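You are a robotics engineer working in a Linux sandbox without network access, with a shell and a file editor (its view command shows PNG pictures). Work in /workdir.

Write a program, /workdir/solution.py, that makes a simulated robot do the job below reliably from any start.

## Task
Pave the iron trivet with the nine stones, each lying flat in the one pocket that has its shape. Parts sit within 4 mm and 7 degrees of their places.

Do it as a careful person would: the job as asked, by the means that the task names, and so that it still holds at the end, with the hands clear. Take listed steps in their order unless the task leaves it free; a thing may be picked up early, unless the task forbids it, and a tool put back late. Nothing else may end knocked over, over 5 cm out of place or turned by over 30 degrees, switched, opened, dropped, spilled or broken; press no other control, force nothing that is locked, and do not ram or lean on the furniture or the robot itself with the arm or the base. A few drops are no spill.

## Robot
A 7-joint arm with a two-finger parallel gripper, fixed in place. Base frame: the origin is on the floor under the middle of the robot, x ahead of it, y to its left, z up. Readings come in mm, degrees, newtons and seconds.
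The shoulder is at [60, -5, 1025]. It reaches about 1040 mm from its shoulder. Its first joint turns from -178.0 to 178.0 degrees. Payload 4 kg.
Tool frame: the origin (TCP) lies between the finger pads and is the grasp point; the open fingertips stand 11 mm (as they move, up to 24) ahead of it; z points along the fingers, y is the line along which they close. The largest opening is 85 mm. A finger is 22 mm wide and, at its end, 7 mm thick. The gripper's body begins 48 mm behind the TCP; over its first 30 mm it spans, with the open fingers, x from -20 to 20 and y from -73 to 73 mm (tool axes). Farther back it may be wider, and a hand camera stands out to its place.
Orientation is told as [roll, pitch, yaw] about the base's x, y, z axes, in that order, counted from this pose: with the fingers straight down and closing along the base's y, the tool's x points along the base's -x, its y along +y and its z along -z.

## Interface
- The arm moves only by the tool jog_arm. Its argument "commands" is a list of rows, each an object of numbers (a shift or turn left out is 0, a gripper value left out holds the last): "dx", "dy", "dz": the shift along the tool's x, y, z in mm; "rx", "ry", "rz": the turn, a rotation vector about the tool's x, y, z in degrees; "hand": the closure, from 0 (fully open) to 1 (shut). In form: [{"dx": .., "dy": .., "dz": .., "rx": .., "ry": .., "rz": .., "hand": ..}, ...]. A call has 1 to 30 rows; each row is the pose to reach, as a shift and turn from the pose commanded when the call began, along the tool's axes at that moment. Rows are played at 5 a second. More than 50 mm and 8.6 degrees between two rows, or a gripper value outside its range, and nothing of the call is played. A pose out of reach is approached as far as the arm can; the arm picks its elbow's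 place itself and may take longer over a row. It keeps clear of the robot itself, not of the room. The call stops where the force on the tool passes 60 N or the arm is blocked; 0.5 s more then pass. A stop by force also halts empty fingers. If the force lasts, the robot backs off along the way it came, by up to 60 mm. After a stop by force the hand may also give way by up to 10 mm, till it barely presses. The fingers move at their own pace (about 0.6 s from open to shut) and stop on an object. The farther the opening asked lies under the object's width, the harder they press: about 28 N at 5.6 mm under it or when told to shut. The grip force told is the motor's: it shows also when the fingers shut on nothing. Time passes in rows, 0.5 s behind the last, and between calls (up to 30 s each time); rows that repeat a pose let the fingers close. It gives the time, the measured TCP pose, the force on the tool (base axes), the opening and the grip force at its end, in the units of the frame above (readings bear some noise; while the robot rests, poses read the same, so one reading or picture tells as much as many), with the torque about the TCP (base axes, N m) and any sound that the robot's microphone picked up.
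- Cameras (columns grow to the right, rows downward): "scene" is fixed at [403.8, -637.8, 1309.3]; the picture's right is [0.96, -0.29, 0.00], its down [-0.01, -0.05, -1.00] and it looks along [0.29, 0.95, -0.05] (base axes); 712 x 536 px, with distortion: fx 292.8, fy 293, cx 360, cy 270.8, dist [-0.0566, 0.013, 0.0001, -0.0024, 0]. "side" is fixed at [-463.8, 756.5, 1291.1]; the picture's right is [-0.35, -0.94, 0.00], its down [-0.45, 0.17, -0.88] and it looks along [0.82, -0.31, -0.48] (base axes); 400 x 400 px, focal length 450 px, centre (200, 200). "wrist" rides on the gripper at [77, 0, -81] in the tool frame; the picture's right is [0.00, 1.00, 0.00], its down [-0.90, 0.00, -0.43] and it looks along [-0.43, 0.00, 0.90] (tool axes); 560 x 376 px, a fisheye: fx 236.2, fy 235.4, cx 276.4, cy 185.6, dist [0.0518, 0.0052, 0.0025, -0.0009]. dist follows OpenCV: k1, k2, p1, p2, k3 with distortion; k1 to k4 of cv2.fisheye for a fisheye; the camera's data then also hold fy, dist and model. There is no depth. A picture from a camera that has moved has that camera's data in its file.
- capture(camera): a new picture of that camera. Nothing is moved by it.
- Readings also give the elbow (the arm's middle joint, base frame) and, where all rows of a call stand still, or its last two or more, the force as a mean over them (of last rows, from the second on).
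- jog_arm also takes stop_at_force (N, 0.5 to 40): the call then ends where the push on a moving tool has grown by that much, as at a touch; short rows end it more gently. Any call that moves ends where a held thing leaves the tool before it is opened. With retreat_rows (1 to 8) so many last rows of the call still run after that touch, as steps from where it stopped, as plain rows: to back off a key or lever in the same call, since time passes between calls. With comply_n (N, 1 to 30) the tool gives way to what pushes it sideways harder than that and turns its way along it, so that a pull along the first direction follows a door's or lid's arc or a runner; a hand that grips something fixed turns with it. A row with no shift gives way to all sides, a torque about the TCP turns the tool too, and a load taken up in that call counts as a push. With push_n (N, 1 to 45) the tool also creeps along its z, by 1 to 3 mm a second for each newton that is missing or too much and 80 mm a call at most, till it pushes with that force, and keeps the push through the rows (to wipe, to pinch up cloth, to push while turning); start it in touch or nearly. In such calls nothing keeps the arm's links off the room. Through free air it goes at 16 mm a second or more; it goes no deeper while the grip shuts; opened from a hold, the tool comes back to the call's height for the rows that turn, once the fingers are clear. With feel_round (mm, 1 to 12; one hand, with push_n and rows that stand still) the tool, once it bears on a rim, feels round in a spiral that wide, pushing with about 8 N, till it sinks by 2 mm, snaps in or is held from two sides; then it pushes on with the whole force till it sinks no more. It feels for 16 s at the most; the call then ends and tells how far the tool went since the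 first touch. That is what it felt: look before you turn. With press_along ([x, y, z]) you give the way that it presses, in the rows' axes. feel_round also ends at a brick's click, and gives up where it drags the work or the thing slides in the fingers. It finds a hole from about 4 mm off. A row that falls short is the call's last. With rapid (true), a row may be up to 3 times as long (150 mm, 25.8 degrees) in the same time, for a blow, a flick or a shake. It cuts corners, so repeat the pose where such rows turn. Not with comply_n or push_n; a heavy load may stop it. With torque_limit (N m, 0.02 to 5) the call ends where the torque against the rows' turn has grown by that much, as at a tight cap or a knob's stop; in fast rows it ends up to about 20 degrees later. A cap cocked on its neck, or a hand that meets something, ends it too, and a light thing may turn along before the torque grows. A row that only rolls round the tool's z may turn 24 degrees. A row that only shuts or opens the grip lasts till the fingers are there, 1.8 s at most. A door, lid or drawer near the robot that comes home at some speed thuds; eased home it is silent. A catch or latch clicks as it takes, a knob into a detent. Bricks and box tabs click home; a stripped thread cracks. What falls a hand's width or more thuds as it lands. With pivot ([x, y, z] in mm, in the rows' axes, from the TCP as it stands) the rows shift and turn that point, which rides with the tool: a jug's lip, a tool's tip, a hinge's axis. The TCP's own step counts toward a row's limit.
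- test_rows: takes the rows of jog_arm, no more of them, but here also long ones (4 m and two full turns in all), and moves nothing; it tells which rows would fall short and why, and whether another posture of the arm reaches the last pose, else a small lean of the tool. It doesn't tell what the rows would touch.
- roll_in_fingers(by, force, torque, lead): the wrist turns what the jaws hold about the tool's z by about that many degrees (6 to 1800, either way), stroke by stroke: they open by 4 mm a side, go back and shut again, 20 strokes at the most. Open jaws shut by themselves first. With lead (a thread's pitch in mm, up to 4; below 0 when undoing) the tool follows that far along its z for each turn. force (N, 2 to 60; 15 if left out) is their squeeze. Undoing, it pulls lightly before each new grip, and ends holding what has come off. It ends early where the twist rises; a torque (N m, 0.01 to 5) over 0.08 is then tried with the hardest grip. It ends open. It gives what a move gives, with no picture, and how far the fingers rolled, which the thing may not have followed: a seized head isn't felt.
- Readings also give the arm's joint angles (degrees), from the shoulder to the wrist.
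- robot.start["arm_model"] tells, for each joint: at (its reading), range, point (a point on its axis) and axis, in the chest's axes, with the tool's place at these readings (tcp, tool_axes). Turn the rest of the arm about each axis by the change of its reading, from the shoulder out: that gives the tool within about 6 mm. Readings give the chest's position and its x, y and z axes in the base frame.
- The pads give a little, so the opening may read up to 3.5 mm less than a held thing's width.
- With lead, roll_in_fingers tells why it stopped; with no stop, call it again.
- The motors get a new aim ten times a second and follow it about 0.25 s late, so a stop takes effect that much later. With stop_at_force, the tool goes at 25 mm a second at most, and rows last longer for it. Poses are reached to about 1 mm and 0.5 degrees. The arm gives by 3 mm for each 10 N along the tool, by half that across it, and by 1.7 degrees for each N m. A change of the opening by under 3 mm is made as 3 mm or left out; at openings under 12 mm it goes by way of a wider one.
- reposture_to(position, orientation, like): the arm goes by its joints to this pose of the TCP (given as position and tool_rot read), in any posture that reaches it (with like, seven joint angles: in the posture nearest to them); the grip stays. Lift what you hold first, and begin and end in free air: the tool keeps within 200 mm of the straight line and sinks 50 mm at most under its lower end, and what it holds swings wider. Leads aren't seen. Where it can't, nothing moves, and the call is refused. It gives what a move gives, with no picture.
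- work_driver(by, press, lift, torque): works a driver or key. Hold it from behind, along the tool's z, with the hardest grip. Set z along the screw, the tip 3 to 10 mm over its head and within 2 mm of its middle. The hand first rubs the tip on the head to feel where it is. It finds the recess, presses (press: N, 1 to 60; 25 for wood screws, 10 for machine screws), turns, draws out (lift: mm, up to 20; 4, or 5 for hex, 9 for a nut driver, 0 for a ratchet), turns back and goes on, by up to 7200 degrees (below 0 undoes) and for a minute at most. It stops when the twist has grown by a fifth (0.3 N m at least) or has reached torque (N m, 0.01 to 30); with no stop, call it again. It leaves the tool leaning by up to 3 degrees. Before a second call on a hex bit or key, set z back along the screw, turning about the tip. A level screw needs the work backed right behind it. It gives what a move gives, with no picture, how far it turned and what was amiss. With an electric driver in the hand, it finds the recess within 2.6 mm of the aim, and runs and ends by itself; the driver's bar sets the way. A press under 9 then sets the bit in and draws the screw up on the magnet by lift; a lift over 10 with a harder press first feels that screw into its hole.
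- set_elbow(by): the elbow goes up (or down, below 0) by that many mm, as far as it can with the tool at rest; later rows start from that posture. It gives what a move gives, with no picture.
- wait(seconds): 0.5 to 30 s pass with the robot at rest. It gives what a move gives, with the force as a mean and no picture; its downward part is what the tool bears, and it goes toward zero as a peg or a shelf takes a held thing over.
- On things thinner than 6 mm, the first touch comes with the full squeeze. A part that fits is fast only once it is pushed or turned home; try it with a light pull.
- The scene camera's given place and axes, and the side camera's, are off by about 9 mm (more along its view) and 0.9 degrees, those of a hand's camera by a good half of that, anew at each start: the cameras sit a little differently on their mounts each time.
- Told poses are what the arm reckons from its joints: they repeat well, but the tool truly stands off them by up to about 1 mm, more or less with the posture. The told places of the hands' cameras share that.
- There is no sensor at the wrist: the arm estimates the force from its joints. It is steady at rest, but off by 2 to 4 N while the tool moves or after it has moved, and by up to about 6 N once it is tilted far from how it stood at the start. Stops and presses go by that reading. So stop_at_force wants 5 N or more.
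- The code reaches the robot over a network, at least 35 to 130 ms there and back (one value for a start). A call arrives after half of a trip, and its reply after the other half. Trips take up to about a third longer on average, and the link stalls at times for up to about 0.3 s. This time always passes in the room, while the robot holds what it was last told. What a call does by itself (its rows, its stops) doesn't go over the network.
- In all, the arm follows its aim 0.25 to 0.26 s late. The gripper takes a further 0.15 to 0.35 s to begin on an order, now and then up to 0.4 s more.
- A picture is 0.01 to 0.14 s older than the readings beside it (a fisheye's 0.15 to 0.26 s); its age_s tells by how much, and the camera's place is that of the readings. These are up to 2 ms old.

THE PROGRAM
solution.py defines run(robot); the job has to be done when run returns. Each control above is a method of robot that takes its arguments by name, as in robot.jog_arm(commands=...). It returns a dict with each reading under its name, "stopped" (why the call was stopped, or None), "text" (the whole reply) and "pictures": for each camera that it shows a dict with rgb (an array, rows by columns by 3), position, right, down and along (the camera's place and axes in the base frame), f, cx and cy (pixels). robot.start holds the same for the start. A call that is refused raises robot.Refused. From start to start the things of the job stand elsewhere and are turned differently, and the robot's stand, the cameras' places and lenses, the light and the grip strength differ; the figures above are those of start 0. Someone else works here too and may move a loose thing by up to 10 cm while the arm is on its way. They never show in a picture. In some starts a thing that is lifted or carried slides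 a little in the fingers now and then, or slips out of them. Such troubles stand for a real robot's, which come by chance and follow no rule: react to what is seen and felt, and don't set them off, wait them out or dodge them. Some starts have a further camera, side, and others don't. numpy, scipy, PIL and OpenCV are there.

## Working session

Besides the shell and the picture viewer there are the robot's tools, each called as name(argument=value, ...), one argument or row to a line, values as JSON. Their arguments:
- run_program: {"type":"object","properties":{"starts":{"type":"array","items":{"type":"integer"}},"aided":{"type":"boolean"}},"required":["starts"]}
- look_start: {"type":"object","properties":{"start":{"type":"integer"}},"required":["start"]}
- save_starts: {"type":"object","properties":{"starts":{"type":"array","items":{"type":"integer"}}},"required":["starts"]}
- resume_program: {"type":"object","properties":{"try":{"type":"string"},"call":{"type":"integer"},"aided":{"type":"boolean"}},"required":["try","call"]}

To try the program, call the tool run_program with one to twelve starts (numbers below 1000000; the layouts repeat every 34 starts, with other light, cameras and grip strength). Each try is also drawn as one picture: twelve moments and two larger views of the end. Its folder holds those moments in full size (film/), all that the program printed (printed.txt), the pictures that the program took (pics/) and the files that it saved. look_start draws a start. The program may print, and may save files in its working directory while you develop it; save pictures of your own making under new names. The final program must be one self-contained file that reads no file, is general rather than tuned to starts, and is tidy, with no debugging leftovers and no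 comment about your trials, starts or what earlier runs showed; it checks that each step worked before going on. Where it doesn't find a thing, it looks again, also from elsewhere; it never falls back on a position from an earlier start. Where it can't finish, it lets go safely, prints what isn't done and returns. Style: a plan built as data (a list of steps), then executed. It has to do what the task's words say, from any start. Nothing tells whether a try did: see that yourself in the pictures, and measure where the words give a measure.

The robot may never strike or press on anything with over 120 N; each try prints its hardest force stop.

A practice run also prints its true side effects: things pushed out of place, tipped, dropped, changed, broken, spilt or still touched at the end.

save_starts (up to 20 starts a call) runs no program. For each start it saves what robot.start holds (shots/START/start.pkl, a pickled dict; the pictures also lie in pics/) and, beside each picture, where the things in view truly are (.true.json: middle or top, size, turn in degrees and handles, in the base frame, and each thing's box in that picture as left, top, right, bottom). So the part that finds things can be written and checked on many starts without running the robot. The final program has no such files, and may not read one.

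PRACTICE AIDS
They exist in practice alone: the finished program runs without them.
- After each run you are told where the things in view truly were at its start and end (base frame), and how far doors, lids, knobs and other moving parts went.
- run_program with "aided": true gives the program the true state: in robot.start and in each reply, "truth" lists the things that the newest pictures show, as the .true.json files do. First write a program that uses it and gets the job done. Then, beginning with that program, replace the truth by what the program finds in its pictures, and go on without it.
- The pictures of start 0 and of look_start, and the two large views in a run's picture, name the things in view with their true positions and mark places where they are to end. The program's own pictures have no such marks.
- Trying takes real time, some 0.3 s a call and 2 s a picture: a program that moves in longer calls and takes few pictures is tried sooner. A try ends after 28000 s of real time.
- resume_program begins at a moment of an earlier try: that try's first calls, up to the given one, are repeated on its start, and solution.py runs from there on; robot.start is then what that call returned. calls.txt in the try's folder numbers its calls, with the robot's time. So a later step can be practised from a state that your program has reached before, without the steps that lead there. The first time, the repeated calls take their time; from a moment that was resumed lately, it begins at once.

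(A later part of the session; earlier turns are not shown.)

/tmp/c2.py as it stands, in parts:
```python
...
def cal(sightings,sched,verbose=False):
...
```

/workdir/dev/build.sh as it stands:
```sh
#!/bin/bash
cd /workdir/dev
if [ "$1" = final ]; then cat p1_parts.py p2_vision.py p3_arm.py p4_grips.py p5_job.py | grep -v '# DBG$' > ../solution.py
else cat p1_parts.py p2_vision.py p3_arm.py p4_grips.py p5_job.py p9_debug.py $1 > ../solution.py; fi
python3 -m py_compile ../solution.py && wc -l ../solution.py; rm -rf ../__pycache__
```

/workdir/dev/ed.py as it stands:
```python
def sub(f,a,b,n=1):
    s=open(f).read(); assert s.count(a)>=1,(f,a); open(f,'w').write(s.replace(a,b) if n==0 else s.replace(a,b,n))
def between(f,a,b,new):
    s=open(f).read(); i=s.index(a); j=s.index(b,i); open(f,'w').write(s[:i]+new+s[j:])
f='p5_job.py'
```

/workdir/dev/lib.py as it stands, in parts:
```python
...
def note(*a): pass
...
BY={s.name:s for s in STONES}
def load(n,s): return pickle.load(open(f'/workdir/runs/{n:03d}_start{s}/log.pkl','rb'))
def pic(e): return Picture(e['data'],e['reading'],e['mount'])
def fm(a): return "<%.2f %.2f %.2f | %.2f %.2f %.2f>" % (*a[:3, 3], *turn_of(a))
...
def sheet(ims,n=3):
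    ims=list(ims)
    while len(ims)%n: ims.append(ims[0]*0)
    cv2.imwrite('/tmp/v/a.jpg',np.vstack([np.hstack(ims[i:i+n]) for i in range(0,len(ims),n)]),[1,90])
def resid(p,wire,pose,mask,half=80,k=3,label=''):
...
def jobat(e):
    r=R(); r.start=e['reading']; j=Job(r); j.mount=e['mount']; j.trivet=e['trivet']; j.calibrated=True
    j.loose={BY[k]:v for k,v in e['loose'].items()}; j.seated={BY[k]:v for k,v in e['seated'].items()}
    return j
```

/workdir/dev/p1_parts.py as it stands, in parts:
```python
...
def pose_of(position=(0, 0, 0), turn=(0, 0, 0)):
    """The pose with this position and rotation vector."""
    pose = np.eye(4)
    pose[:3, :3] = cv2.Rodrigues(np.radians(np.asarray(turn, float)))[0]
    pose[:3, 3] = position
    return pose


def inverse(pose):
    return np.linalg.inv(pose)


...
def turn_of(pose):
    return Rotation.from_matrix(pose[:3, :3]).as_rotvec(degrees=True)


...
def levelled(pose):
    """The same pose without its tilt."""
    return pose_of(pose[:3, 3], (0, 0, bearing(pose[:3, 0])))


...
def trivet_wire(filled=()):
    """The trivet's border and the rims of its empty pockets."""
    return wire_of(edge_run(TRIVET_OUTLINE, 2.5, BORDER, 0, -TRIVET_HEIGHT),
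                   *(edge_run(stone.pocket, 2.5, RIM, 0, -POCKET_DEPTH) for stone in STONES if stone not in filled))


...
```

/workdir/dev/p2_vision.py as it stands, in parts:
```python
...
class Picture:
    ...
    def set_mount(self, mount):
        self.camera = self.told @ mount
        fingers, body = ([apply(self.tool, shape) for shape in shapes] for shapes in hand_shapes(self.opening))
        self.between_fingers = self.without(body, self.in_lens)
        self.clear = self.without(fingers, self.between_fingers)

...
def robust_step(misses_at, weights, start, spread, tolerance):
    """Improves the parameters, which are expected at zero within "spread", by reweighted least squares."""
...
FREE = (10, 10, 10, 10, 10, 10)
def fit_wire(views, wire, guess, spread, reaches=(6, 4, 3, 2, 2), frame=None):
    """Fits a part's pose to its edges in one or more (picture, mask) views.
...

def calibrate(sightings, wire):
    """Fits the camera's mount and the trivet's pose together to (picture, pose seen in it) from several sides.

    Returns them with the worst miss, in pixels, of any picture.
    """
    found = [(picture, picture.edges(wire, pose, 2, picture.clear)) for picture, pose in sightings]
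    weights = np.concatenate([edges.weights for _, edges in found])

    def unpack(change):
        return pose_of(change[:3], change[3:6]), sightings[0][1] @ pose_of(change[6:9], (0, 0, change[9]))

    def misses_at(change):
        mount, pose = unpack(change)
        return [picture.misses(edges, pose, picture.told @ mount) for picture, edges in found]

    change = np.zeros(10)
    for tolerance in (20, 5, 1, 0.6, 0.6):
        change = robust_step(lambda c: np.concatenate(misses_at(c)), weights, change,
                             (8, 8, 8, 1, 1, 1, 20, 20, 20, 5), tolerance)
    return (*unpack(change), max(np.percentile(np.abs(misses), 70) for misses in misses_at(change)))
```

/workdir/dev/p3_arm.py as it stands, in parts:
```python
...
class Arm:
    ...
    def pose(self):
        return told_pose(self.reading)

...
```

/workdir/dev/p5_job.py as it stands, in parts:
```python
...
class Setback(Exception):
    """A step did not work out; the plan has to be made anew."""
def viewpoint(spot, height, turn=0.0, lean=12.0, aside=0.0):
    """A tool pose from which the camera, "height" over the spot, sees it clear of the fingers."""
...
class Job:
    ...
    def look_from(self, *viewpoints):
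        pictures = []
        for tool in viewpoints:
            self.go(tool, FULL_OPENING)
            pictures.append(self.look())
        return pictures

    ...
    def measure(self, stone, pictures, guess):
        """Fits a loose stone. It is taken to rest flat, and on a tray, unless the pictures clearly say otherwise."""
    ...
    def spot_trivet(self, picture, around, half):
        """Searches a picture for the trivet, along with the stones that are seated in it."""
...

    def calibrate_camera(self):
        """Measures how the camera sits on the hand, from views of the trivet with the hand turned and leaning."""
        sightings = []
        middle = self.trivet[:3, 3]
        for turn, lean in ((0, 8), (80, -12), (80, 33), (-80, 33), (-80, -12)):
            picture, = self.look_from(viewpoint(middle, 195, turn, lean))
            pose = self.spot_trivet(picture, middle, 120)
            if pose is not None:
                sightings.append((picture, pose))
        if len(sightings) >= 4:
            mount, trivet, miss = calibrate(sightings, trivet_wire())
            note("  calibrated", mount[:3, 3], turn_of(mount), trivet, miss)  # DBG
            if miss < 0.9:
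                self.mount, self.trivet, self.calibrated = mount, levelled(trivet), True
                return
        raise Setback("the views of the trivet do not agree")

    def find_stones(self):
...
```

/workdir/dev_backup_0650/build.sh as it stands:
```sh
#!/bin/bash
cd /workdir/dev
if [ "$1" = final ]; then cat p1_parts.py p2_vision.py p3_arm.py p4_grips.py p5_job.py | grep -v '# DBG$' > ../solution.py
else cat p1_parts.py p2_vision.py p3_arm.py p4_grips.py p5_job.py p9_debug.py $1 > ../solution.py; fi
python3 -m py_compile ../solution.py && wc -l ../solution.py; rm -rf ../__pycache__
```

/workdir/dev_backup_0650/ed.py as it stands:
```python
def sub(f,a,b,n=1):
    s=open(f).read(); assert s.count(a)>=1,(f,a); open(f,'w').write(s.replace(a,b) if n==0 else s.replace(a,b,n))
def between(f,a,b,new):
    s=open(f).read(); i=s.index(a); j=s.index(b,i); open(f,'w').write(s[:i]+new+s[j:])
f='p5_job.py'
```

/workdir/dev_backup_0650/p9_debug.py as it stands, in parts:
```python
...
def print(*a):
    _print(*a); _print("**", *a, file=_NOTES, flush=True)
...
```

```bash
cd /workdir/dev; cat > /tmp/c5.py <<'E'
exec(open('/workdir/dev/lib.py').read())
S=pickle.load(open('/workdir/dev/cal.pkl','rb'))
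wire=trivet_wire()
sight,tr=S['013_start19']
s=[(pic(e),pose) for e,pose in sight]
m,t,mi=calibrate([x for i,x in enumerate(s) if i!=3],wire)
for e in [sight[3][0]]+pickle.load(open('/workdir/runs/014_start19/stale.pkl','rb')):
    p=pic(e); p.set_mount(m)
    f=fit_wire([(p,p.clear)],wire,t,FREE,(8,6,4,3,2,2))
    print((f.pose-t)[:3,3],turn_of(f.pose@inverse(t)),round(f.score,2),e['data']['age_s'],fm(p.told),e['reading']['position'],e['reading']['tool_rot'],e['reading']['joint angles'])
E
python3 /tmp/c5.py
```

```text
[-0.36  1.56  1.47] [-0.91 -0.02 -0.15] 0.88 0.234 <378.10 491.60 965.60 | -88.61 152.07 -10.18> [360.5, 500.9, 855.5] [0.1, 33.0, 150.4] [102.0, 65.7, 64.3, 69.8, -23.9, 68.8, -81.5]
[-0.51  1.35  0.99] [-0.88 -0.02 -0.15] 0.89 0.234 <377.90 491.40 965.10 | -88.61 152.05 -10.19> [360.5, 500.9, 855.4] [0.1, 33.0, 150.4] [102.0, 65.7, 64.3, 69.8, -23.9, 68.8, -81.5]
[-0.58  1.35  0.96] [-0.87 -0.05 -0.15] 0.88 0.237 <377.90 491.40 965.10 | -88.62 152.05 -10.18> [360.5, 500.9, 855.4] [0.1, 33.0, 150.4] [102.0, 65.7, 64.3, 69.8, -23.9, 68.8, -81.5]
[-0.52  1.21  1.  ] [-0.86 -0.03 -0.17] 0.89 0.241 <377.90 491.40 965.10 | -88.65 152.03 -10.16> [360.5, 500.9, 855.4] [0.1, 33.0, 150.4] [102.0, 65.7, 64.3, 69.8, -23.9, 68.8, -81.5]
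[-0.52  1.21  1.02] [-0.83 -0.05 -0.19] 0.88 0.239 <377.90 491.40 965.10 | -88.64 152.03 -10.17> [360.5, 500.9, 855.4] [0.1, 33.0, 150.4] [102.0, 65.7, 64.3, 69.8, -23.9, 68.8, -81.5]
```

```bash
cd /workdir/dev; cat > /tmp/c6.py <<'E'
exec(open('/workdir/dev/lib.py').read())
S=pickle.load(open('/workdir/dev/cal.pkl','rb'))
wire=trivet_wire()
sight,tr=S['013_start19']
s=[(pic(e),pose) for e,pose in sight]
m,t,mi=calibrate([x for i,x in enumerate(s) if i!=3],wire)
ims=[]
for i in (3,2):
    p=s[i][0]; p.set_mount(m)
    f=fit_wire([(p,p.clear)],wire,t,FREE,(8,6,4,3,2,2))
    ims+=[resid(p,wire,t,p.clear,140,3,'cal'),resid(p,wire,f.pose,p.clear,140,3,'free')]
sheet(ims,2)
E
python3 /tmp/c6.py
```

```text
(no output)
```

View /tmp/v/a.jpg

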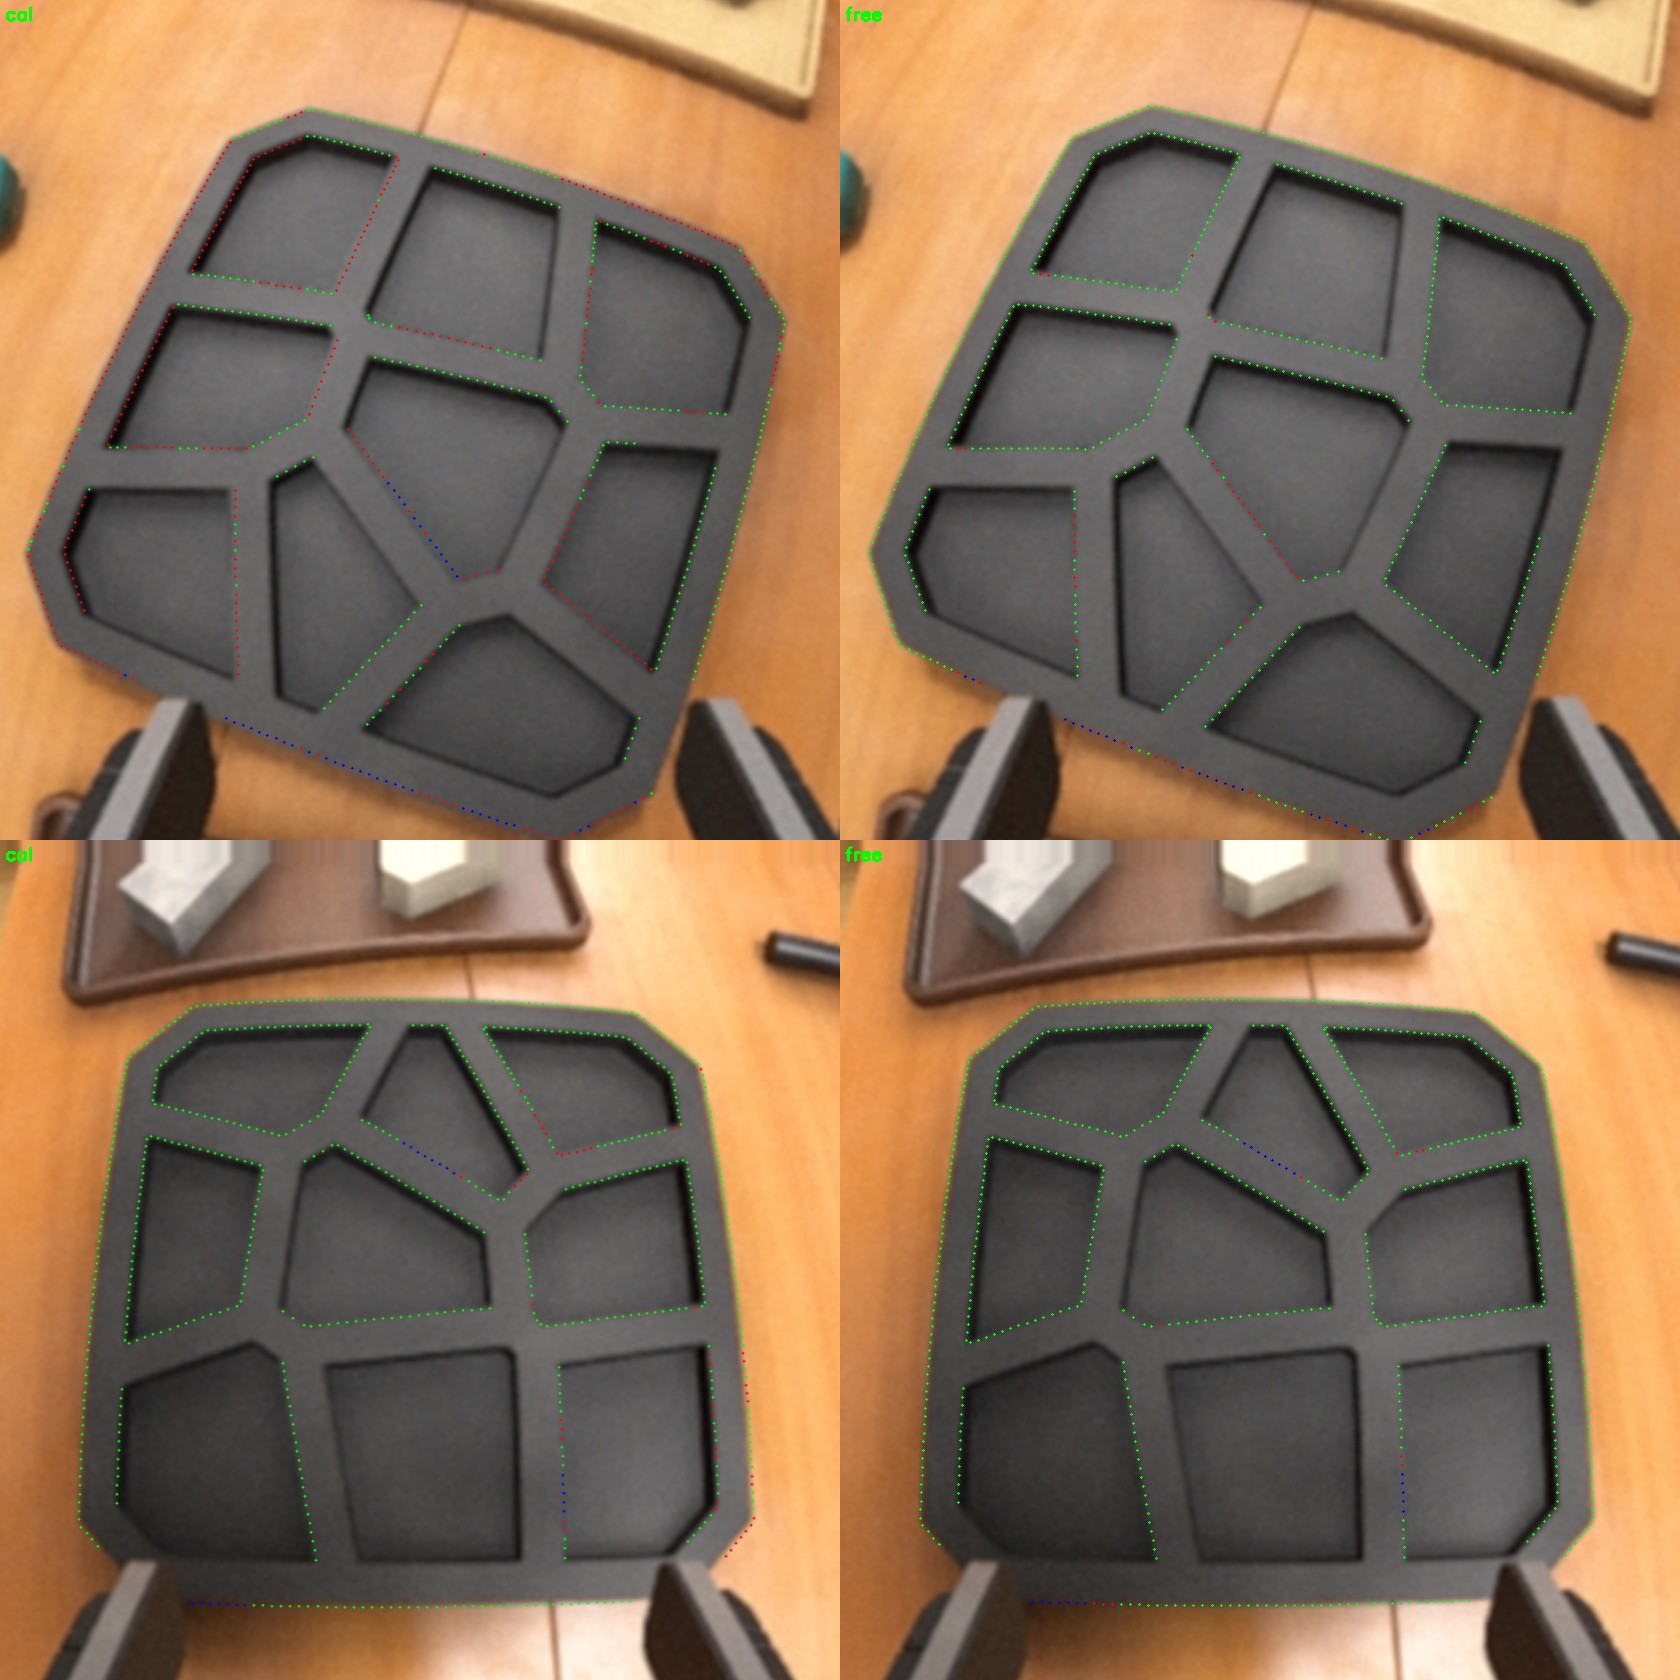

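```bash
cd /workdir/dev; cat > /tmp/c7.py <<'E'
exec(open('/workdir/dev/lib.py').read())
import os,re
S=pickle.load(open('/workdir/dev/cal.pkl','rb'))
wire=trivet_wire()
X={}
for name,(sight,tr) in S.items():
    L=pickle.load(open(f'/workdir/runs/{name}/log.pkl','rb'))
    s=[(pic(e),pose) for e,pose in sight]
    m,t,mi=calibrate(s,wire)
    first=[i for i,e in enumerate(L) if not np.allclose(e['mount'],np.eye(4))][0]
    extra=[]
    for i in range(first,first+5):
        e=L[i]
        if e['held'] or e['seated']: break
        p=pic(e); p.set_mount(m)
        f=fit_wire([(p,p.clear)],wire,t,FREE,(8,6,4,3,2,2))
        if f.score<0.7 or f.seen<0.3: continue
        a=p.camera[:3,3]-t[:3,3]; d=(f.pose-t)[:3,3]
        r=np.hypot(*a[:2])
        extra.append((e,f.pose,p.camera,round(r),round(np.degrees(np.cross(a,d)[2]/r**2),2)))
    X[name]=extra
    print(name,'roll',turn_of(m)[2].round(2),[(r,y) for *_,r,y in extra if r>150],flush=True)
pickle.dump(X,open('/workdir/dev/cal_extra.pkl','wb'))
E
python3 /tmp/c7.py | sed 's/np.float64//g'
```

```text
008_start1 roll -0.82 [(337, (-0.64)), (219, (-0.59)), (282, (-0.63)), (388, (-0.63))]
008_start12 roll -0.65 [(390, (-0.14)), (233, (-0.17)), (343, (-0.16))]
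008_start2 roll -0.26 [(361, (-0.2)), (225, (-0.1)), (325, (-0.14))]
008_start4 roll 0.33 [(411, (-0.16)), (299, (-0.08)), (204, (-0.17)), (324, (-0.18))]
008_start6 roll 0.22 [(410, (0.49)), (304, (0.69)), (329, (0.47)), (209, (0.49))]
009_start14 roll 0.64 [(339, (0.41)), (236, (0.46)), (373, (0.36))]
009_start20 roll 0.01 [(417, (-0.22)), (317, (-0.26)), (198, (-0.22))]
009_start3 roll 0.55 [(346, (0.11)), (242, (0.11)), (384, (-0.03))]
009_start5 roll 0.0 [(447, (-0.11)), (366, (-0.2)), (247, (-0.19))]
009_start8 roll 0.4 [(372, (0.43)), (260, (0.47)), (261, (0.36)), (365, (0.4))]
009_start9 roll -0.16 [(382, (-0.13)), (264, (-0.11)), (227, (-0.07)), (341, (-0.08))]
010_start10 roll -0.45 [(305, (-0.19)), (186, (-0.12)), (399, (-0.12))]
010_start13 roll -0.57 [(397, (-0.5))]
010_start7 roll 0.05 [(381, (0.23)), (273, (0.26))]
010_start9 roll -0.16 [(382, (-0.15)), (264, (-0.12)), (228, (-0.05)), (341, (-0.08))]
011_start11 roll 0.48 [(341, (0.02)), (230, (0.04)), (390, (-0.12))]
011_start15 roll -0.14 [(398, (-0.09)), (295, (0.06)), (228, (-0.18)), (329, (-0.11))]
012_start16 roll 0.23 [(434, (0.13)), (326, (0.07)), (206, (0.08))]
012_start17 roll 0.67 [(332, (0.29)), (215, (0.36)), (343, (0.34))]
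012_start18 roll -0.52 [(396, (-0.07)), (282, (-0.04)), (245, (-0.07)), (352, (-0.07))]
013_start19 roll -0.97 [(388, (-1.04)), (279, (-0.94)), (226, (-1.24)), (334, (-1.22))]
013_start21 roll -0.06 [(435, (0.58)), (323, (0.61)), (364, (0.89))]
013_start22 roll 0.2 [(363, (0.05)), (257, (0.19)), (328, (-0.08))]
013_start23 roll 0.16 [(234, (0.5)), (340, (0.4))]
```

```bash
cd /workdir/dev; cat > /tmp/c8.py <<'E'
exec(open('/workdir/dev/lib.py').read())
S=pickle.load(open('/workdir/dev/cal.pkl','rb')); X=pickle.load(open('/workdir/dev/cal_extra.pkl','rb'))
wire=trivet_wire()
def calibrate2(sightings, wire, w=(2,2,5)):
    seen = [(picture.told, inverse(picture.camera) @ fit_wire([(picture, picture.clear)], wire, pose, FREE, (3, 2, 2)).pose) for picture, pose in sightings]
    first=levelled(sightings[0][1])
    def unpack(change):
        return pose_of(change[:3], change[3:6]), first @ pose_of(change[6:9], (0, 0, change[9]))
    def misses_at(change):
        mount, pose = unpack(change)
        errors = [inverse(pose) @ told @ mount @ in_camera for told, in_camera in seen]
        return np.array([[*error[:3, 3], *turn_of(error) * w] for error in errors])
    change = np.zeros(10)
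    for tolerance in (20, 5, 1.5, 1.5):
        change = robust_step(lambda c: misses_at(c).ravel(), 1.0, change, (8, 8, 8, 1, 1, 1, 20, 20, 20, 5), tolerance)
    return (*unpack(change), misses_at(change))
ALL=[]
for name,(sight,tr) in S.items():
    L=pickle.load(open(f'/workdir/runs/{name}/log.pkl','rb'))
    s=[(pic(e),pose) for e,pose in sight]
    ex=sorted([x for x in X[name] if x[3]>150],key=lambda x:x[3])[:2]
    lat=[]
    for e,pose,cam,r,y in ex:
        p=pic(e); p.set_mount(np.eye(4)); lat.append((p,p.camera@inverse(cam)@pose))
    old=calibrate(s,wire)
    new=calibrate2(s+lat,wire)
    ALL.append(new[2])
    # multi-view score of the loose stones in the first locate pair
    first=[i for i,e in enumerate(L) if not np.allclose(e['mount'],np.eye(4))][0]
    loose=max((e['loose'] for e in L[first:first+25] if not e['seated']),key=len)
    out=[]
    for m,t,_ in (old,new):
        sc=[]
        for a in (first+1,first+3):
            e=dict(L[a],mount=m,trivet=levelled(t),loose={}); j=jobat(e); ps=[pic(dict(L[k],mount=m)) for k in (a,a+1)]
            mid=(ps[0].camera+ps[1].camera)[:2,3]/2
            for k,v in loose.items():
                if np.linalg.norm(v[:2,3]-mid)<130: sc.append(j.measure(BY[k],ps,v).score)
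        out.append(np.array(sc))
    print(name,fm(old[0]),fm(new[0]),'z',old[1][2,3].round(1),new[1][2,3].round(1),'worst',np.abs(new[2]).max().round(1),'mean/min',*[f"{o.mean():.2f}/{o.min():.2f}" if len(o) else '-' for o in out],flush=True)
print(np.vstack(ALL).std(0))
E
python3 /tmp/c8.py
```

```text
008_start1 <-6.04 -0.10 4.51 | 0.02 -0.45 -0.82> <-5.68 -0.04 4.43 | 0.04 -0.62 -0.24> z 777.0 777.1 worst 0.8 mean/min 0.81/0.74 0.88/0.83
008_start12 <4.47 -5.16 -0.32 | -0.22 0.57 -0.65> <4.29 -4.92 -0.22 | -0.15 0.55 -0.45> z 776.7 776.6 worst 0.6 mean/min 0.89/0.84 0.90/0.84
008_start2 <-5.46 2.67 -9.13 | -0.42 -0.49 -0.26> <-5.57 2.75 -8.63 | -0.37 -0.48 -0.09> z 775.3 774.8 worst 0.7 mean/min 0.84/0.76 0.86/0.78
008_start4 <1.97 2.01 0.57 | -0.25 0.15 0.33> <2.17 1.80 0.58 | -0.29 0.08 0.40> z 777.1 777.0 worst 1.9 mean/min 0.85/0.78 0.86/0.78
008_start6 <-4.48 -0.15 6.28 | 0.10 -0.53 0.22> <-4.32 0.04 5.99 | 0.13 -0.38 -0.36> z 776.8 777.1 worst 4.0 mean/min 0.78/0.72 0.80/0.73
009_start14 <-0.76 3.02 1.56 | 0.04 0.12 0.64> <-0.64 3.05 1.65 | 0.09 0.22 0.22> z 776.9 776.9 worst 1.3 mean/min 0.84/0.77 0.87/0.80
009_start20 <1.96 5.02 -9.00 | -0.22 0.07 0.01> <1.99 4.82 -8.46 | -0.22 0.04 0.21> z 777.2 776.5 worst 0.6 mean/min 0.80/0.73 0.82/0.74
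009_start3 <-0.65 2.46 3.15 | 0.18 0.39 0.55> <-0.47 2.48 2.92 | 0.22 0.40 0.42> z 777.1 777.2 worst 1.3 mean/min 0.89/0.78 0.88/0.78
009_start5 <6.82 1.34 -11.89 | 0.13 0.61 0.00> <6.75 1.30 -10.82 | 0.20 0.61 0.18> z 776.8 776.0 worst 0.7 mean/min 0.82/0.74 0.83/0.75
009_start8 <-3.34 -3.64 1.97 | 0.38 0.07 0.40> <-3.36 -3.46 1.91 | 0.41 0.19 0.02> z 777.0 777.1 worst 0.6 mean/min 0.85/0.80 0.88/0.80
009_start9 <0.61 6.05 17.87 | -0.01 0.13 -0.16> <0.66 6.23 16.67 | 0.01 0.11 -0.06> z 775.7 776.7 worst 0.7 mean/min 0.87/0.79 0.87/0.80
010_start10 <2.40 -2.14 16.90 | -0.36 0.40 -0.45> <2.55 -1.47 15.64 | -0.29 0.32 -0.25> z 776.9 778.3 worst 0.9 mean/min 0.80/0.74 0.80/0.72
010_start13 <7.18 2.66 10.13 | 0.05 0.14 -0.57> <7.06 2.41 9.57 | -0.02 0.03 -0.05> z 777.5 777.9 worst 1.2 mean/min 0.81/0.73 0.88/0.80
010_start7 <4.02 -1.39 -3.72 | -0.04 -0.25 0.05> <3.81 -1.35 -3.50 | 0.01 -0.11 -0.14> z 776.8 776.5 worst 0.8 mean/min 0.86/0.83 0.86/0.83
010_start9 <0.52 6.22 17.70 | 0.02 0.16 -0.16> <0.61 6.24 16.53 | 0.02 0.13 -0.06> z 775.9 776.8 worst 0.8 mean/min 0.87/0.79 0.88/0.80
011_start11 <-1.50 0.69 -1.69 | 0.30 -0.12 0.48> <-1.23 0.43 -1.64 | 0.27 -0.14 0.41> z 776.7 776.6 worst 1.2 mean/min 0.86/0.79 0.85/0.79
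011_start15 <-2.30 -1.32 13.59 | -0.09 0.10 -0.14> <-1.95 -0.94 12.65 | -0.06 -0.00 -0.12> z 776.1 776.9 worst 1.2 mean/min 0.87/0.78 0.87/0.79
012_start16 <-0.22 2.29 -3.77 | 0.16 0.33 0.23> <-0.11 2.14 -3.44 | 0.15 0.30 0.12> z 776.8 776.4 worst 0.5 mean/min 0.84/0.81 0.85/0.81
012_start17 <3.84 2.73 4.85 | -0.25 0.02 0.67> <4.14 2.81 4.69 | -0.22 0.04 0.34> z 777.2 777.2 worst 0.5 mean/min 0.83/0.80 0.82/0.80
012_start18 <4.46 4.78 5.81 | -0.46 0.06 -0.52> <4.36 4.86 5.59 | -0.42 0.06 -0.46> z 777.6 777.8 worst 1.2 mean/min 0.87/0.83 0.88/0.84
013_start19 <-4.18 -2.10 -6.04 | 0.46 0.22 -0.97> <-3.09 -2.52 -5.26 | 0.46 -0.23 0.02> z 776.7 775.8 worst 1.5 mean/min 0.70/0.65 0.86/0.76
013_start21 <-1.85 2.90 -10.01 | 0.37 -0.36 -0.06> <-1.68 2.58 -9.44 | 0.33 -0.22 -0.74> z 777.0 776.3 worst 3.5 mean/min 0.77/0.75 0.89/0.87
013_start22 <-0.87 -0.61 -10.11 | 0.37 0.04 0.20> <-0.99 -0.79 -9.52 | 0.38 0.09 0.20> z 777.1 776.4 worst 1.5 mean/min 0.87/0.80 0.87/0.80
013_start23 <1.72 -0.11 -3.45 | 0.27 -0.07 0.16> <1.47 0.06 -3.34 | 0.33 0.07 -0.23> z 776.7 776.6 worst 0.7 mean/min 0.82/0.67 0.84/0.67
[0.51 0.37 0.39 0.26 0.3  0.34]
```

```bash
cd /workdir/dev; cat > /tmp/e.py <<'E'
exec(open('/workdir/dev/ed.py').read())
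s=open('p2_vision.py').read()
i=s.index('def calibrate(')
s=s[:i]+'''def calibrate(sightings, wire):
    """Fits the camera's mount and the trivet's pose together to (picture, pose seen in it) from several sides.

    Returns them with how far the pictures then disagree, in mm.
    """
    seen = [(picture, fit_wire([(picture, picture.clear)], wire, pose, FREE, (3, 2, 2)).pose)
            for picture, pose in sightings]

    def unpack(change):
        return pose_of(change[:3], change[3:6]), levelled(seen[0][1]) @ pose_of(change[6:9], (0, 0, change[9]))

    def misses_at(change):
        mount, trivet = unpack(change)
        errors = [inverse(trivet) @ picture.told @ mount @ inverse(picture.camera) @ pose for picture, pose in seen]
        return np.concatenate([(*error[:3, 3], *turn_of(error) * (2, 2, 5)) for error in errors])

    change = np.zeros(10)
    for tolerance in (20, 5, 1.5, 1.5):
        change = robust_step(misses_at, 1.0, change, (25, 25, 25, 3, 3, 3, 60, 60, 60, 15), tolerance)
    return (*unpack(change), np.percentile(np.abs(misses_at(change)), 80))


'''
open('p2_vision.py','w').write(s)
between(f,'    def calibrate_camera(self):','        raise Setback("the views of the trivet do not agree")','''    def calibrate_camera(self):
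        """Measures how the camera sits on the hand, from views of the trivet with the hand shifted, turned, leaning."""
        sightings = []
        middle = self.trivet[:3, 3]
        views = [viewpoint(middle, 240, aside=aside) for aside in (-200, 200)]
        views += [viewpoint(middle, 195, turn, lean) for turn, lean in ((80, -12), (80, 33), (0, 8), (-80, 33), (-80, -12))]
        for picture in self.look_from(*views):
            pose = self.spot_trivet(picture, middle, 120)
            if pose is not None:
                sightings.append((picture, pose))
        if len(sightings) >= len(views) - 1:
            mount, trivet, miss = calibrate(sightings, trivet_wire())
            note("  calibrated", mount[:3, 3], turn_of(mount), trivet, miss, len(sightings))  # DBG
            if miss < 1.2:
                self.mount, self.trivet, self.calibrated = mount, trivet, True
                return
''')
E
python3 /tmp/e.py; tail -c 300 p2_vision.py | cat -A | tail -4; grep -n "def levelled" -A4 p1_parts.py
cat > /tmp/c9.py <<'E'
exec(open('/workdir/dev/lib.py').read())
S=pickle.load(open('/workdir/dev/cal.pkl','rb')); X=pickle.load(open('/workdir/dev/cal_extra.pkl','rb'))
wire=trivet_wire()
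for name,(sight,tr) in S.items():
    s=[(pic(e),pose) for e,pose in sight]
    ex=sorted([x for x in X[name] if x[3]>150],key=lambda x:x[3])[:2]
    lat=[]
    for e,pose,cam,r,y in ex:
        p=pic(e); p.set_mount(np.eye(4)); j=jobat(dict(e,loose={})); j.calibrated=False
        q=j.spot_trivet(p,sight[0][0]['trivet'][:3,3],120)
        if q is not None: lat.append((p,q))
    m,t,mi=calibrate(lat+s,wire)
    print(name,len(ex),len(lat),fm(m),fm(t),round(mi,2),tr and (tr['centre'],tr['yaw']),flush=True)
E
python3 /tmp/c9.py; grep -n "\*\*\|found" /workdir/runs/013_start23/notes.txt | head -60
```

```text
        change = robust_step(misses_at, 1.0, change, (25, 25, 25, 3, 3, 3, 60, 60, 60, 15), tolerance)$
    return (*unpack(change), np.percentile(np.abs(misses_at(change)), 80))$
$
$
78:def levelled(pose):
79-    """The same pose without its tilt."""
80-    return pose_of(pose[:3, 3], (0, 0, bearing(pose[:3, 0])))
81-
82-
008_start1 2 2 <-5.68 -0.08 4.71 | 0.05 -0.62 -0.25> <458.08 464.48 776.87 | 0.00 0.00 35.74> 0.36 None
008_start12 2 2 <4.29 -5.06 -0.19 | -0.18 0.56 -0.48> <475.58 325.34 776.60 | 0.00 0.00 -36.41> 0.25 None
008_start2 2 2 <-5.56 2.82 -9.21 | -0.40 -0.49 -0.11> <393.00 316.21 775.34 | 0.00 0.00 41.10> 0.37 None
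008_start4 2 2 <2.19 1.71 0.56 | -0.32 0.08 0.42> <535.47 427.53 776.97 | 0.00 0.00 -44.19> 0.25 None
008_start6 2 2 <-4.34 0.03 6.38 | 0.15 -0.38 -0.40> <478.13 467.22 776.72 | 0.00 0.00 -38.63> 0.48 None
009_start14 2 2 <-0.66 3.12 1.70 | 0.11 0.22 0.23> <427.20 360.06 776.84 | 0.00 0.00 -33.06> 0.3 None
009_start20 2 2 <2.01 5.00 -9.09 | -0.23 0.03 0.23> <560.01 414.45 777.17 | 0.00 0.00 147.50> 0.34 None
009_start3 2 2 <-0.50 2.54 3.07 | 0.23 0.41 0.44> <416.81 315.55 777.08 | 0.00 0.00 -45.15> 0.34 None
009_start5 2 2 <6.77 1.49 -11.60 | 0.20 0.62 0.19> <665.54 7.73 776.72 | -0.00 -0.00 -101.67> 0.32 None
009_start8 2 2 <-3.43 -3.47 2.08 | 0.43 0.20 0.02> <444.08 452.91 776.94 | 0.00 0.00 -53.87> 0.25 None
009_start9 2 2 <0.67 6.20 17.75 | 0.05 0.11 -0.06> <491.48 513.96 775.62 | -0.00 -0.00 -127.41> 0.28 None
010_start10 2 2 <2.56 -1.91 16.84 | -0.30 0.33 -0.29> <434.43 448.41 777.06 | 0.00 0.00 -49.39> 0.21 ([434.0, 449.0, 769.0], -49.0)
010_start13 1 1 <7.19 2.41 10.25 | 0.01 0.01 -0.06> <306.09 383.97 777.26 | 0.00 0.00 -45.42> 0.39 ([306.0, 384.0, 769.0], -45.0)
010_start7 2 2 <3.87 -1.33 -3.69 | 0.01 -0.11 -0.15> <325.31 499.46 776.74 | 0.00 0.00 -45.20> 0.27 ([327.0, 499.0, 769.0], -45.0)
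010_start9 2 2 <0.61 6.23 17.59 | 0.07 0.13 -0.07> <491.54 513.98 775.76 | -0.00 -0.00 -127.40> 0.32 ([492.0, 514.0, 769.0], -127.0)
011_start11 2 2 <-1.22 0.54 -1.74 | 0.29 -0.15 0.43> <426.25 406.31 776.68 | 0.00 0.00 -43.91> 0.32 ([426.0, 406.0, 769.0], -44.0)
011_start15 2 1 <-2.23 -0.95 13.69 | 0.00 0.03 0.00> <365.56 377.71 776.08 | 0.00 0.00 -39.65> 0.27 ([365.0, 377.0, 769.0], -40.0)
012_start16 2 2 <-0.15 2.28 -3.66 | 0.16 0.30 0.12> <344.51 422.73 776.67 | 0.00 0.00 -45.69> 0.28 ([344.0, 423.0, 769.0], -46.0)
012_start17 2 2 <4.20 2.80 4.93 | -0.22 0.03 0.36> <355.38 467.30 776.99 | 0.00 0.00 -47.88> 0.27 ([355.0, 467.0, 769.0], -48.0)
012_start18 2 2 <4.41 4.81 5.85 | -0.42 0.05 -0.48> <452.73 448.18 777.53 | 0.00 0.00 137.84> 0.42 ([454.0, 448.0, 769.0], 138.0)
013_start19 2 2 <-3.12 -2.38 -5.57 | 0.48 -0.24 0.02> <439.76 462.74 776.13 | 0.00 0.00 -49.90> 0.56 ([439.0, 463.0, 769.0], -50.0)
013_start21 2 2 <-1.66 2.89 -10.09 | 0.37 -0.23 -0.79> <472.61 549.46 776.93 | 0.00 0.00 52.52> 0.52 ([472.0, 549.0, 769.0], 52.0)
013_start22 2 2 <-1.01 -0.62 -10.06 | 0.39 0.09 0.21> <358.71 413.98 776.90 | 0.00 0.00 -39.62> 0.33 ([359.0, 414.0, 769.0], -40.0)
013_start23 2 2 <1.46 0.18 -3.53 | 0.35 0.08 -0.24> <458.20 395.37 776.82 | 0.00 0.00 -44.99> 0.36 ([459.0, 395.0, 769.0], -45.0)
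33:   found beige corner <737.51 220.58 783.70 | -0.00 -0.00 117.98> False 0.84
34:   found grey block <669.79 147.17 783.70 | 0.00 -0.00 -73.22> False 0.87
51:   found beige centre <228.16 696.73 783.70 | 0.00 0.00 0.90> False 0.93
52:   found brown wedge <158.90 623.88 783.70 | 0.00 0.00 0.24> False 0.88
53:   found beige long <359.29 572.48 783.70 | -0.00 -0.00 3.27> False 0.83
54:   found brown corner <257.79 597.05 783.70 | -0.00 0.00 109.19> False 0.82
55:   found grey trapezium <290.27 499.63 783.70 | -0.00 0.00 101.61> False 0.77
66:   found grey corner <581.54 226.38 783.70 | 0.00 -0.00 -177.01> False 0.75
72:   found brown shield <649.82 301.05 783.70 | -0.00 -0.00 58.35> False 0.77
110:** brown shield: the stone slipped out of the fingers
145:   found brown shield <608.21 350.21 788.98 | 3.52 11.16 21.14> False 0.63
207:** brown wedge: the stone slipped out of the fingers
216:   found brown wedge <193.87 552.94 766.09 | 160.66 -58.36 -1.12> False 0.81
262:   found brown wedge <604.50 280.51 777.45 | -91.17 -6.63 -30.21> False 0.67
309:   found brown wedge <599.81 231.43 783.70 | -0.00 -0.00 2.68> False 0.69
345:** beige long: the stone slipped out of the fingers
354:   found beige long <388.25 497.02 784.61 | 8.69 15.07 -23.94> False 0.80
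364:** beige long: the stone slipped out of the fingers
373:   found beige long <373.61 407.14 794.07 | 4.96 -11.47 -55.51> False 0.82
408:** beige centre: the stone slipped out of the fingers
417:   found beige centre <328.66 588.52 783.70 | 0.00 0.00 -13.29> False 0.85
477:** grey trapezium: the stone slipped out of the fingers
513:   found grey trapezium <386.64 364.58 799.00 | 20.62 10.79 -5.52> False 0.70
522:** grey trapezium: the stone slipped out of the fingers
531:   found grey trapezium <399.23 353.17 793.53 | 4.59 6.72 -45.26> False 0.80
565:** brown corner: the stone slipped out of the fingers
613:   found brown corner <373.59 478.02 791.47 | -36.47 27.69 158.52> False 0.91
722:** All nine stones lie in their pockets.
```

```bash
cd /workdir/dev; sed -n 20,72p /workdir/runs/013_start23/notes.txt | grep -v "search" ; cat > /tmp/c10.py <<'E'
exec(open('/workdir/dev/lib.py').read())
L=load(13,23)
m=pose_of((1.46,.18,-3.53),(.35,.08,-.24))
loose=max((e['loose'] for e in L[7:30] if not e['seated']),key=len)
ims=[]
for k in ('brown shield','grey corner','grey trapezium'):
    a=10 if k=='grey trapezium' else 8
    ps=[pic(dict(L[i],mount=m)) for i in (a,a+1)]
    j=jobat(dict(L[a],mount=m,loose={}))
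    f=j.measure(BY[k],ps,loose[k]); print(k,f.score,f.seen)
    ims+=[resid(p,BY[k].wire,f.pose,p.clear,50,5,k) for p in ps]
sheet(ims,3)
E
python3 /tmp/c10.py
```

```text
  [pic 7]
  glimpse [[785.0, 305.0, 784.0] [359.0, 575.0, 784.0] [737.0, 219.0, 784.0] [161.0, 626.0, 784.0] [230.0, 699.0, 784.0] [260.0, 599.0, 784.0] [361.0, 575.0, 784.0] [292.0, 502.0, 784.0] [259.0, 599.0, 784.0]]
  [pic 8]
  [pic 9]
   found beige corner <737.51 220.58 783.70 | -0.00 -0.00 117.98> False 0.84
   found grey block <669.79 147.17 783.70 | 0.00 -0.00 -73.22> False 0.87
  [pic 10]
  [pic 11]
   found beige centre <228.16 696.73 783.70 | 0.00 0.00 0.90> False 0.93
   found brown wedge <158.90 623.88 783.70 | 0.00 0.00 0.24> False 0.88
   found beige long <359.29 572.48 783.70 | -0.00 -0.00 3.27> False 0.83
   found brown corner <257.79 597.05 783.70 | -0.00 0.00 109.19> False 0.82
   found grey trapezium <290.27 499.63 783.70 | -0.00 0.00 101.61> False 0.77
  [pic 12]
  glimpse []
  [pic 13]
  glimpse [[582.0, 228.0, 783.0]]
  [pic 14]
  [pic 15]
   found grey corner <581.54 226.38 783.70 | 0.00 -0.00 -177.01> False 0.75
   check grey block <2.09 0.20 0.00 | -0.00 0.00 0.17> 0.71 1.12
  [pic 16]
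  [pic 17]
   found brown shield <649.82 301.05 783.70 | -0.00 -0.00 58.35> False 0.77
brown shield 0.6738977829407833 1.0661157024793388
grey corner 0.8927715044732231 1.0743801652892562
grey trapezium 0.790263815011881 1.0
```

View /tmp/v/a.jpg

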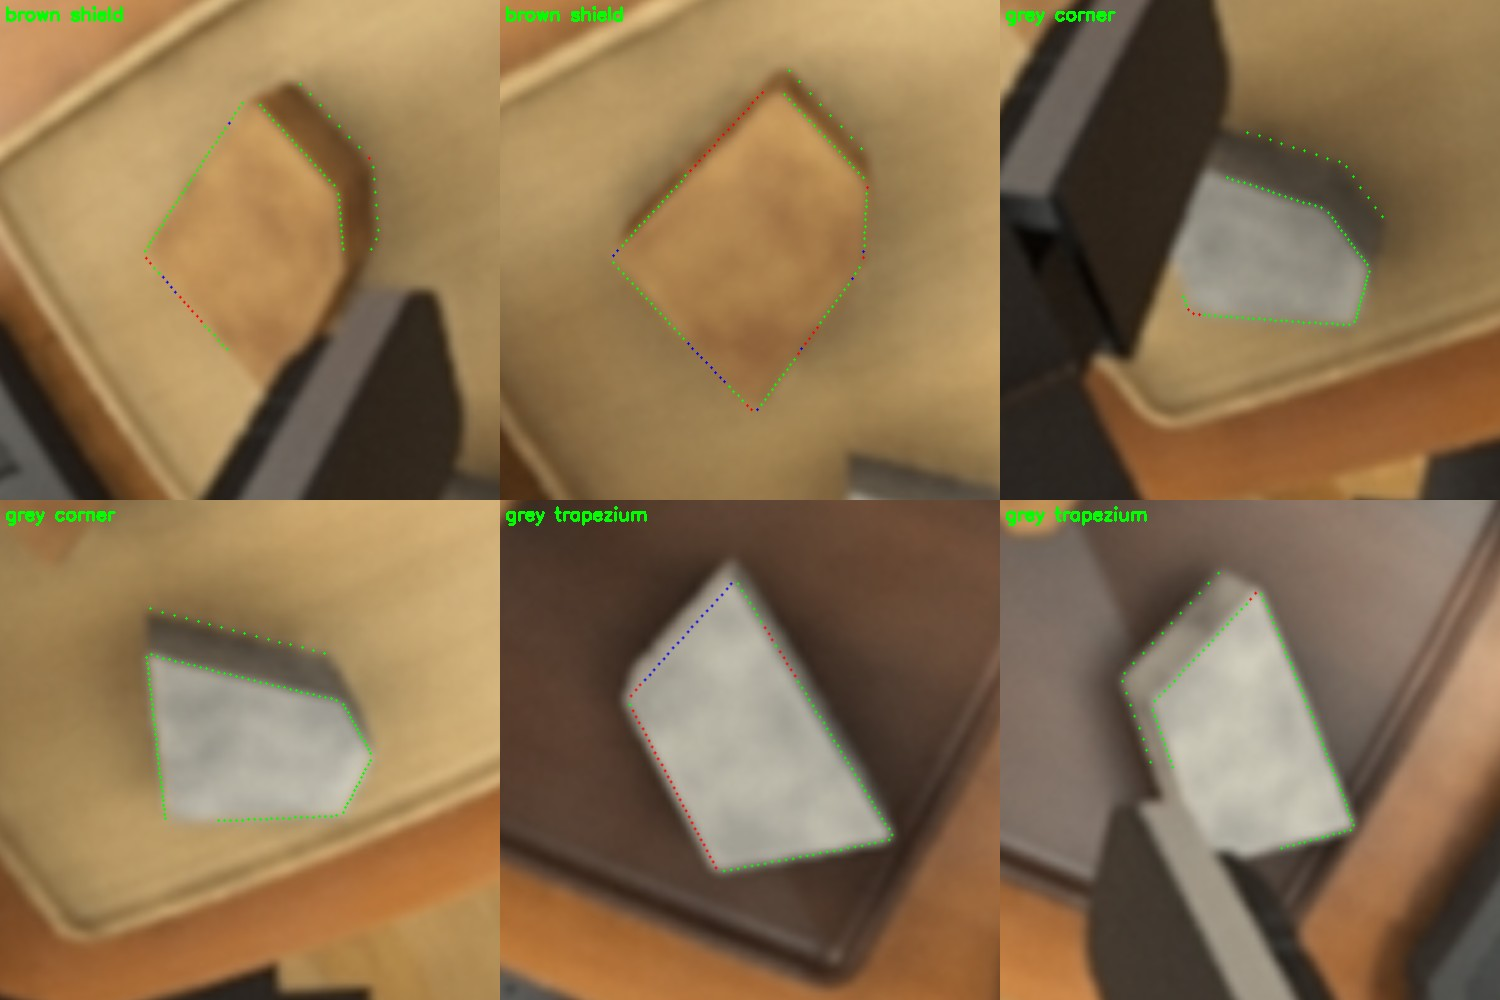

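```bash
cd /workdir/dev; cat > /tmp/e.py <<'E'
exec(open('/workdir/dev/ed.py').read())
sub(f,'''        views += [viewpoint(middle, 195, turn, lean) for turn, lean in ((80, -12), (80, 33), (0, 8), (-80, 33), (-80, -12))]
''','''        views += [viewpoint(middle, 195, turn, lean)
                  for turn, lean in ((80, -12), (80, 33), (0, 8), (-80, 33), (-80, -12))]
''')
E
python3 /tmp/e.py; ./build.sh; cat p?_*.py | grep -v '# DBG$' | awk 'length>120 {print FILENAME": "length": "$0}'; cat summ.py
```

```text
1613 ../solution.py
-: 121:             wire_of(edge_run(self.polygon, 1.5, TOP, near, far - near), edge_run(self.polygon, 3, FOOT, far, near - far))
-: 121:             self.reading = self.robot.reposture_to(position=goal[:3, 3].tolist(), orientation=angles.tolist(), like=like)
-: 121:         crest = min(offset / (normal @ up) for normal, offset in zip(stone.normals, stone.offsets) if normal @ up > 0.01)
-: 121:         """Records the missing stones that all the pictures show near the spot; those far off it have to match better."""
-: 121:             elif max(misfit(stone, self.arm.pose @ self.in_hand, raised(seat, hover))) < 2.5 and self.lower(stone, seat):
-: 136:     _LOG.append(dict(data=r["pictures"]["wrist"], reading={k: v for k, v in self.arm.reading.items() if k not in ("pictures", "truth")},
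-: 145:                      seated={s.name: q for s, q in self.seated.items()}, loose={s.name: q for s, q in self.loose.items()}, truth=r.get("truth")))
-: 170:         note("  !stop", self.reading["stopped"], _fmt(inverse(poses[-1]) @ self.pose), self.reading["contact_force"], self.reading["joint angles"], self.reading["clock"])
import sys,glob,re,numpy as np
for run in sorted(glob.glob(f'/workdir/runs/{int(sys.argv[1]):03d}_*')):
    L=open(run+'/notes.txt').read().split('\n'); print('=====',run.split('/')[-1])
    step='';pic=''
    for l in L:
        if l and not l.startswith((' ','*')): step=' '.join(l.split('[')[0].split()); continue
        if '[pic' in l: pic=l.strip(); continue
        nums=[float(x) for x in re.findall(r'-?\d+\.\d+',l)]
        show=l.startswith('**') or '!' in l or 'resting' in l
        if l.startswith('  in hand'): show=np.linalg.norm(nums[:3])>3.5 or np.linalg.norm(nums[3:6])>5 or nums[6]<0.72
        if l.startswith('  trivet'): show=np.linalg.norm(nums[:3])>2.5 or nums[6]<0.75
        if l.startswith('  before pick'): show=np.linalg.norm(nums[:3])>3 or nums[6]<0.72
        if l.startswith('  released'): show=np.linalg.norm(nums[:3])>1.8 or nums[6]<0.75
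        if l.startswith('  in pocket'): show=nums[6]>4 or nums[7]>2.3
        if l.startswith('  inspect'): show=nums[6]<0.78 or nums[7]>3 or nums[8]>3
        if l.startswith('  grip'): show=abs(nums[0]-nums[1])>1.5
        if l.startswith('  spot'): show=nums[6]<0.78
        if l.startswith('   found'): show=nums[-1]<0.75 or abs(nums[3])+abs(nums[4])>1
        if show: print(step,pic,l.strip().replace('; the commanded pose now lies on the row\'s line, as far along as the tool got','').replace('the force on the tool changed by as much as was asked','FORCE').replace('; the commanded pose is now the measured one','')[:170])
```

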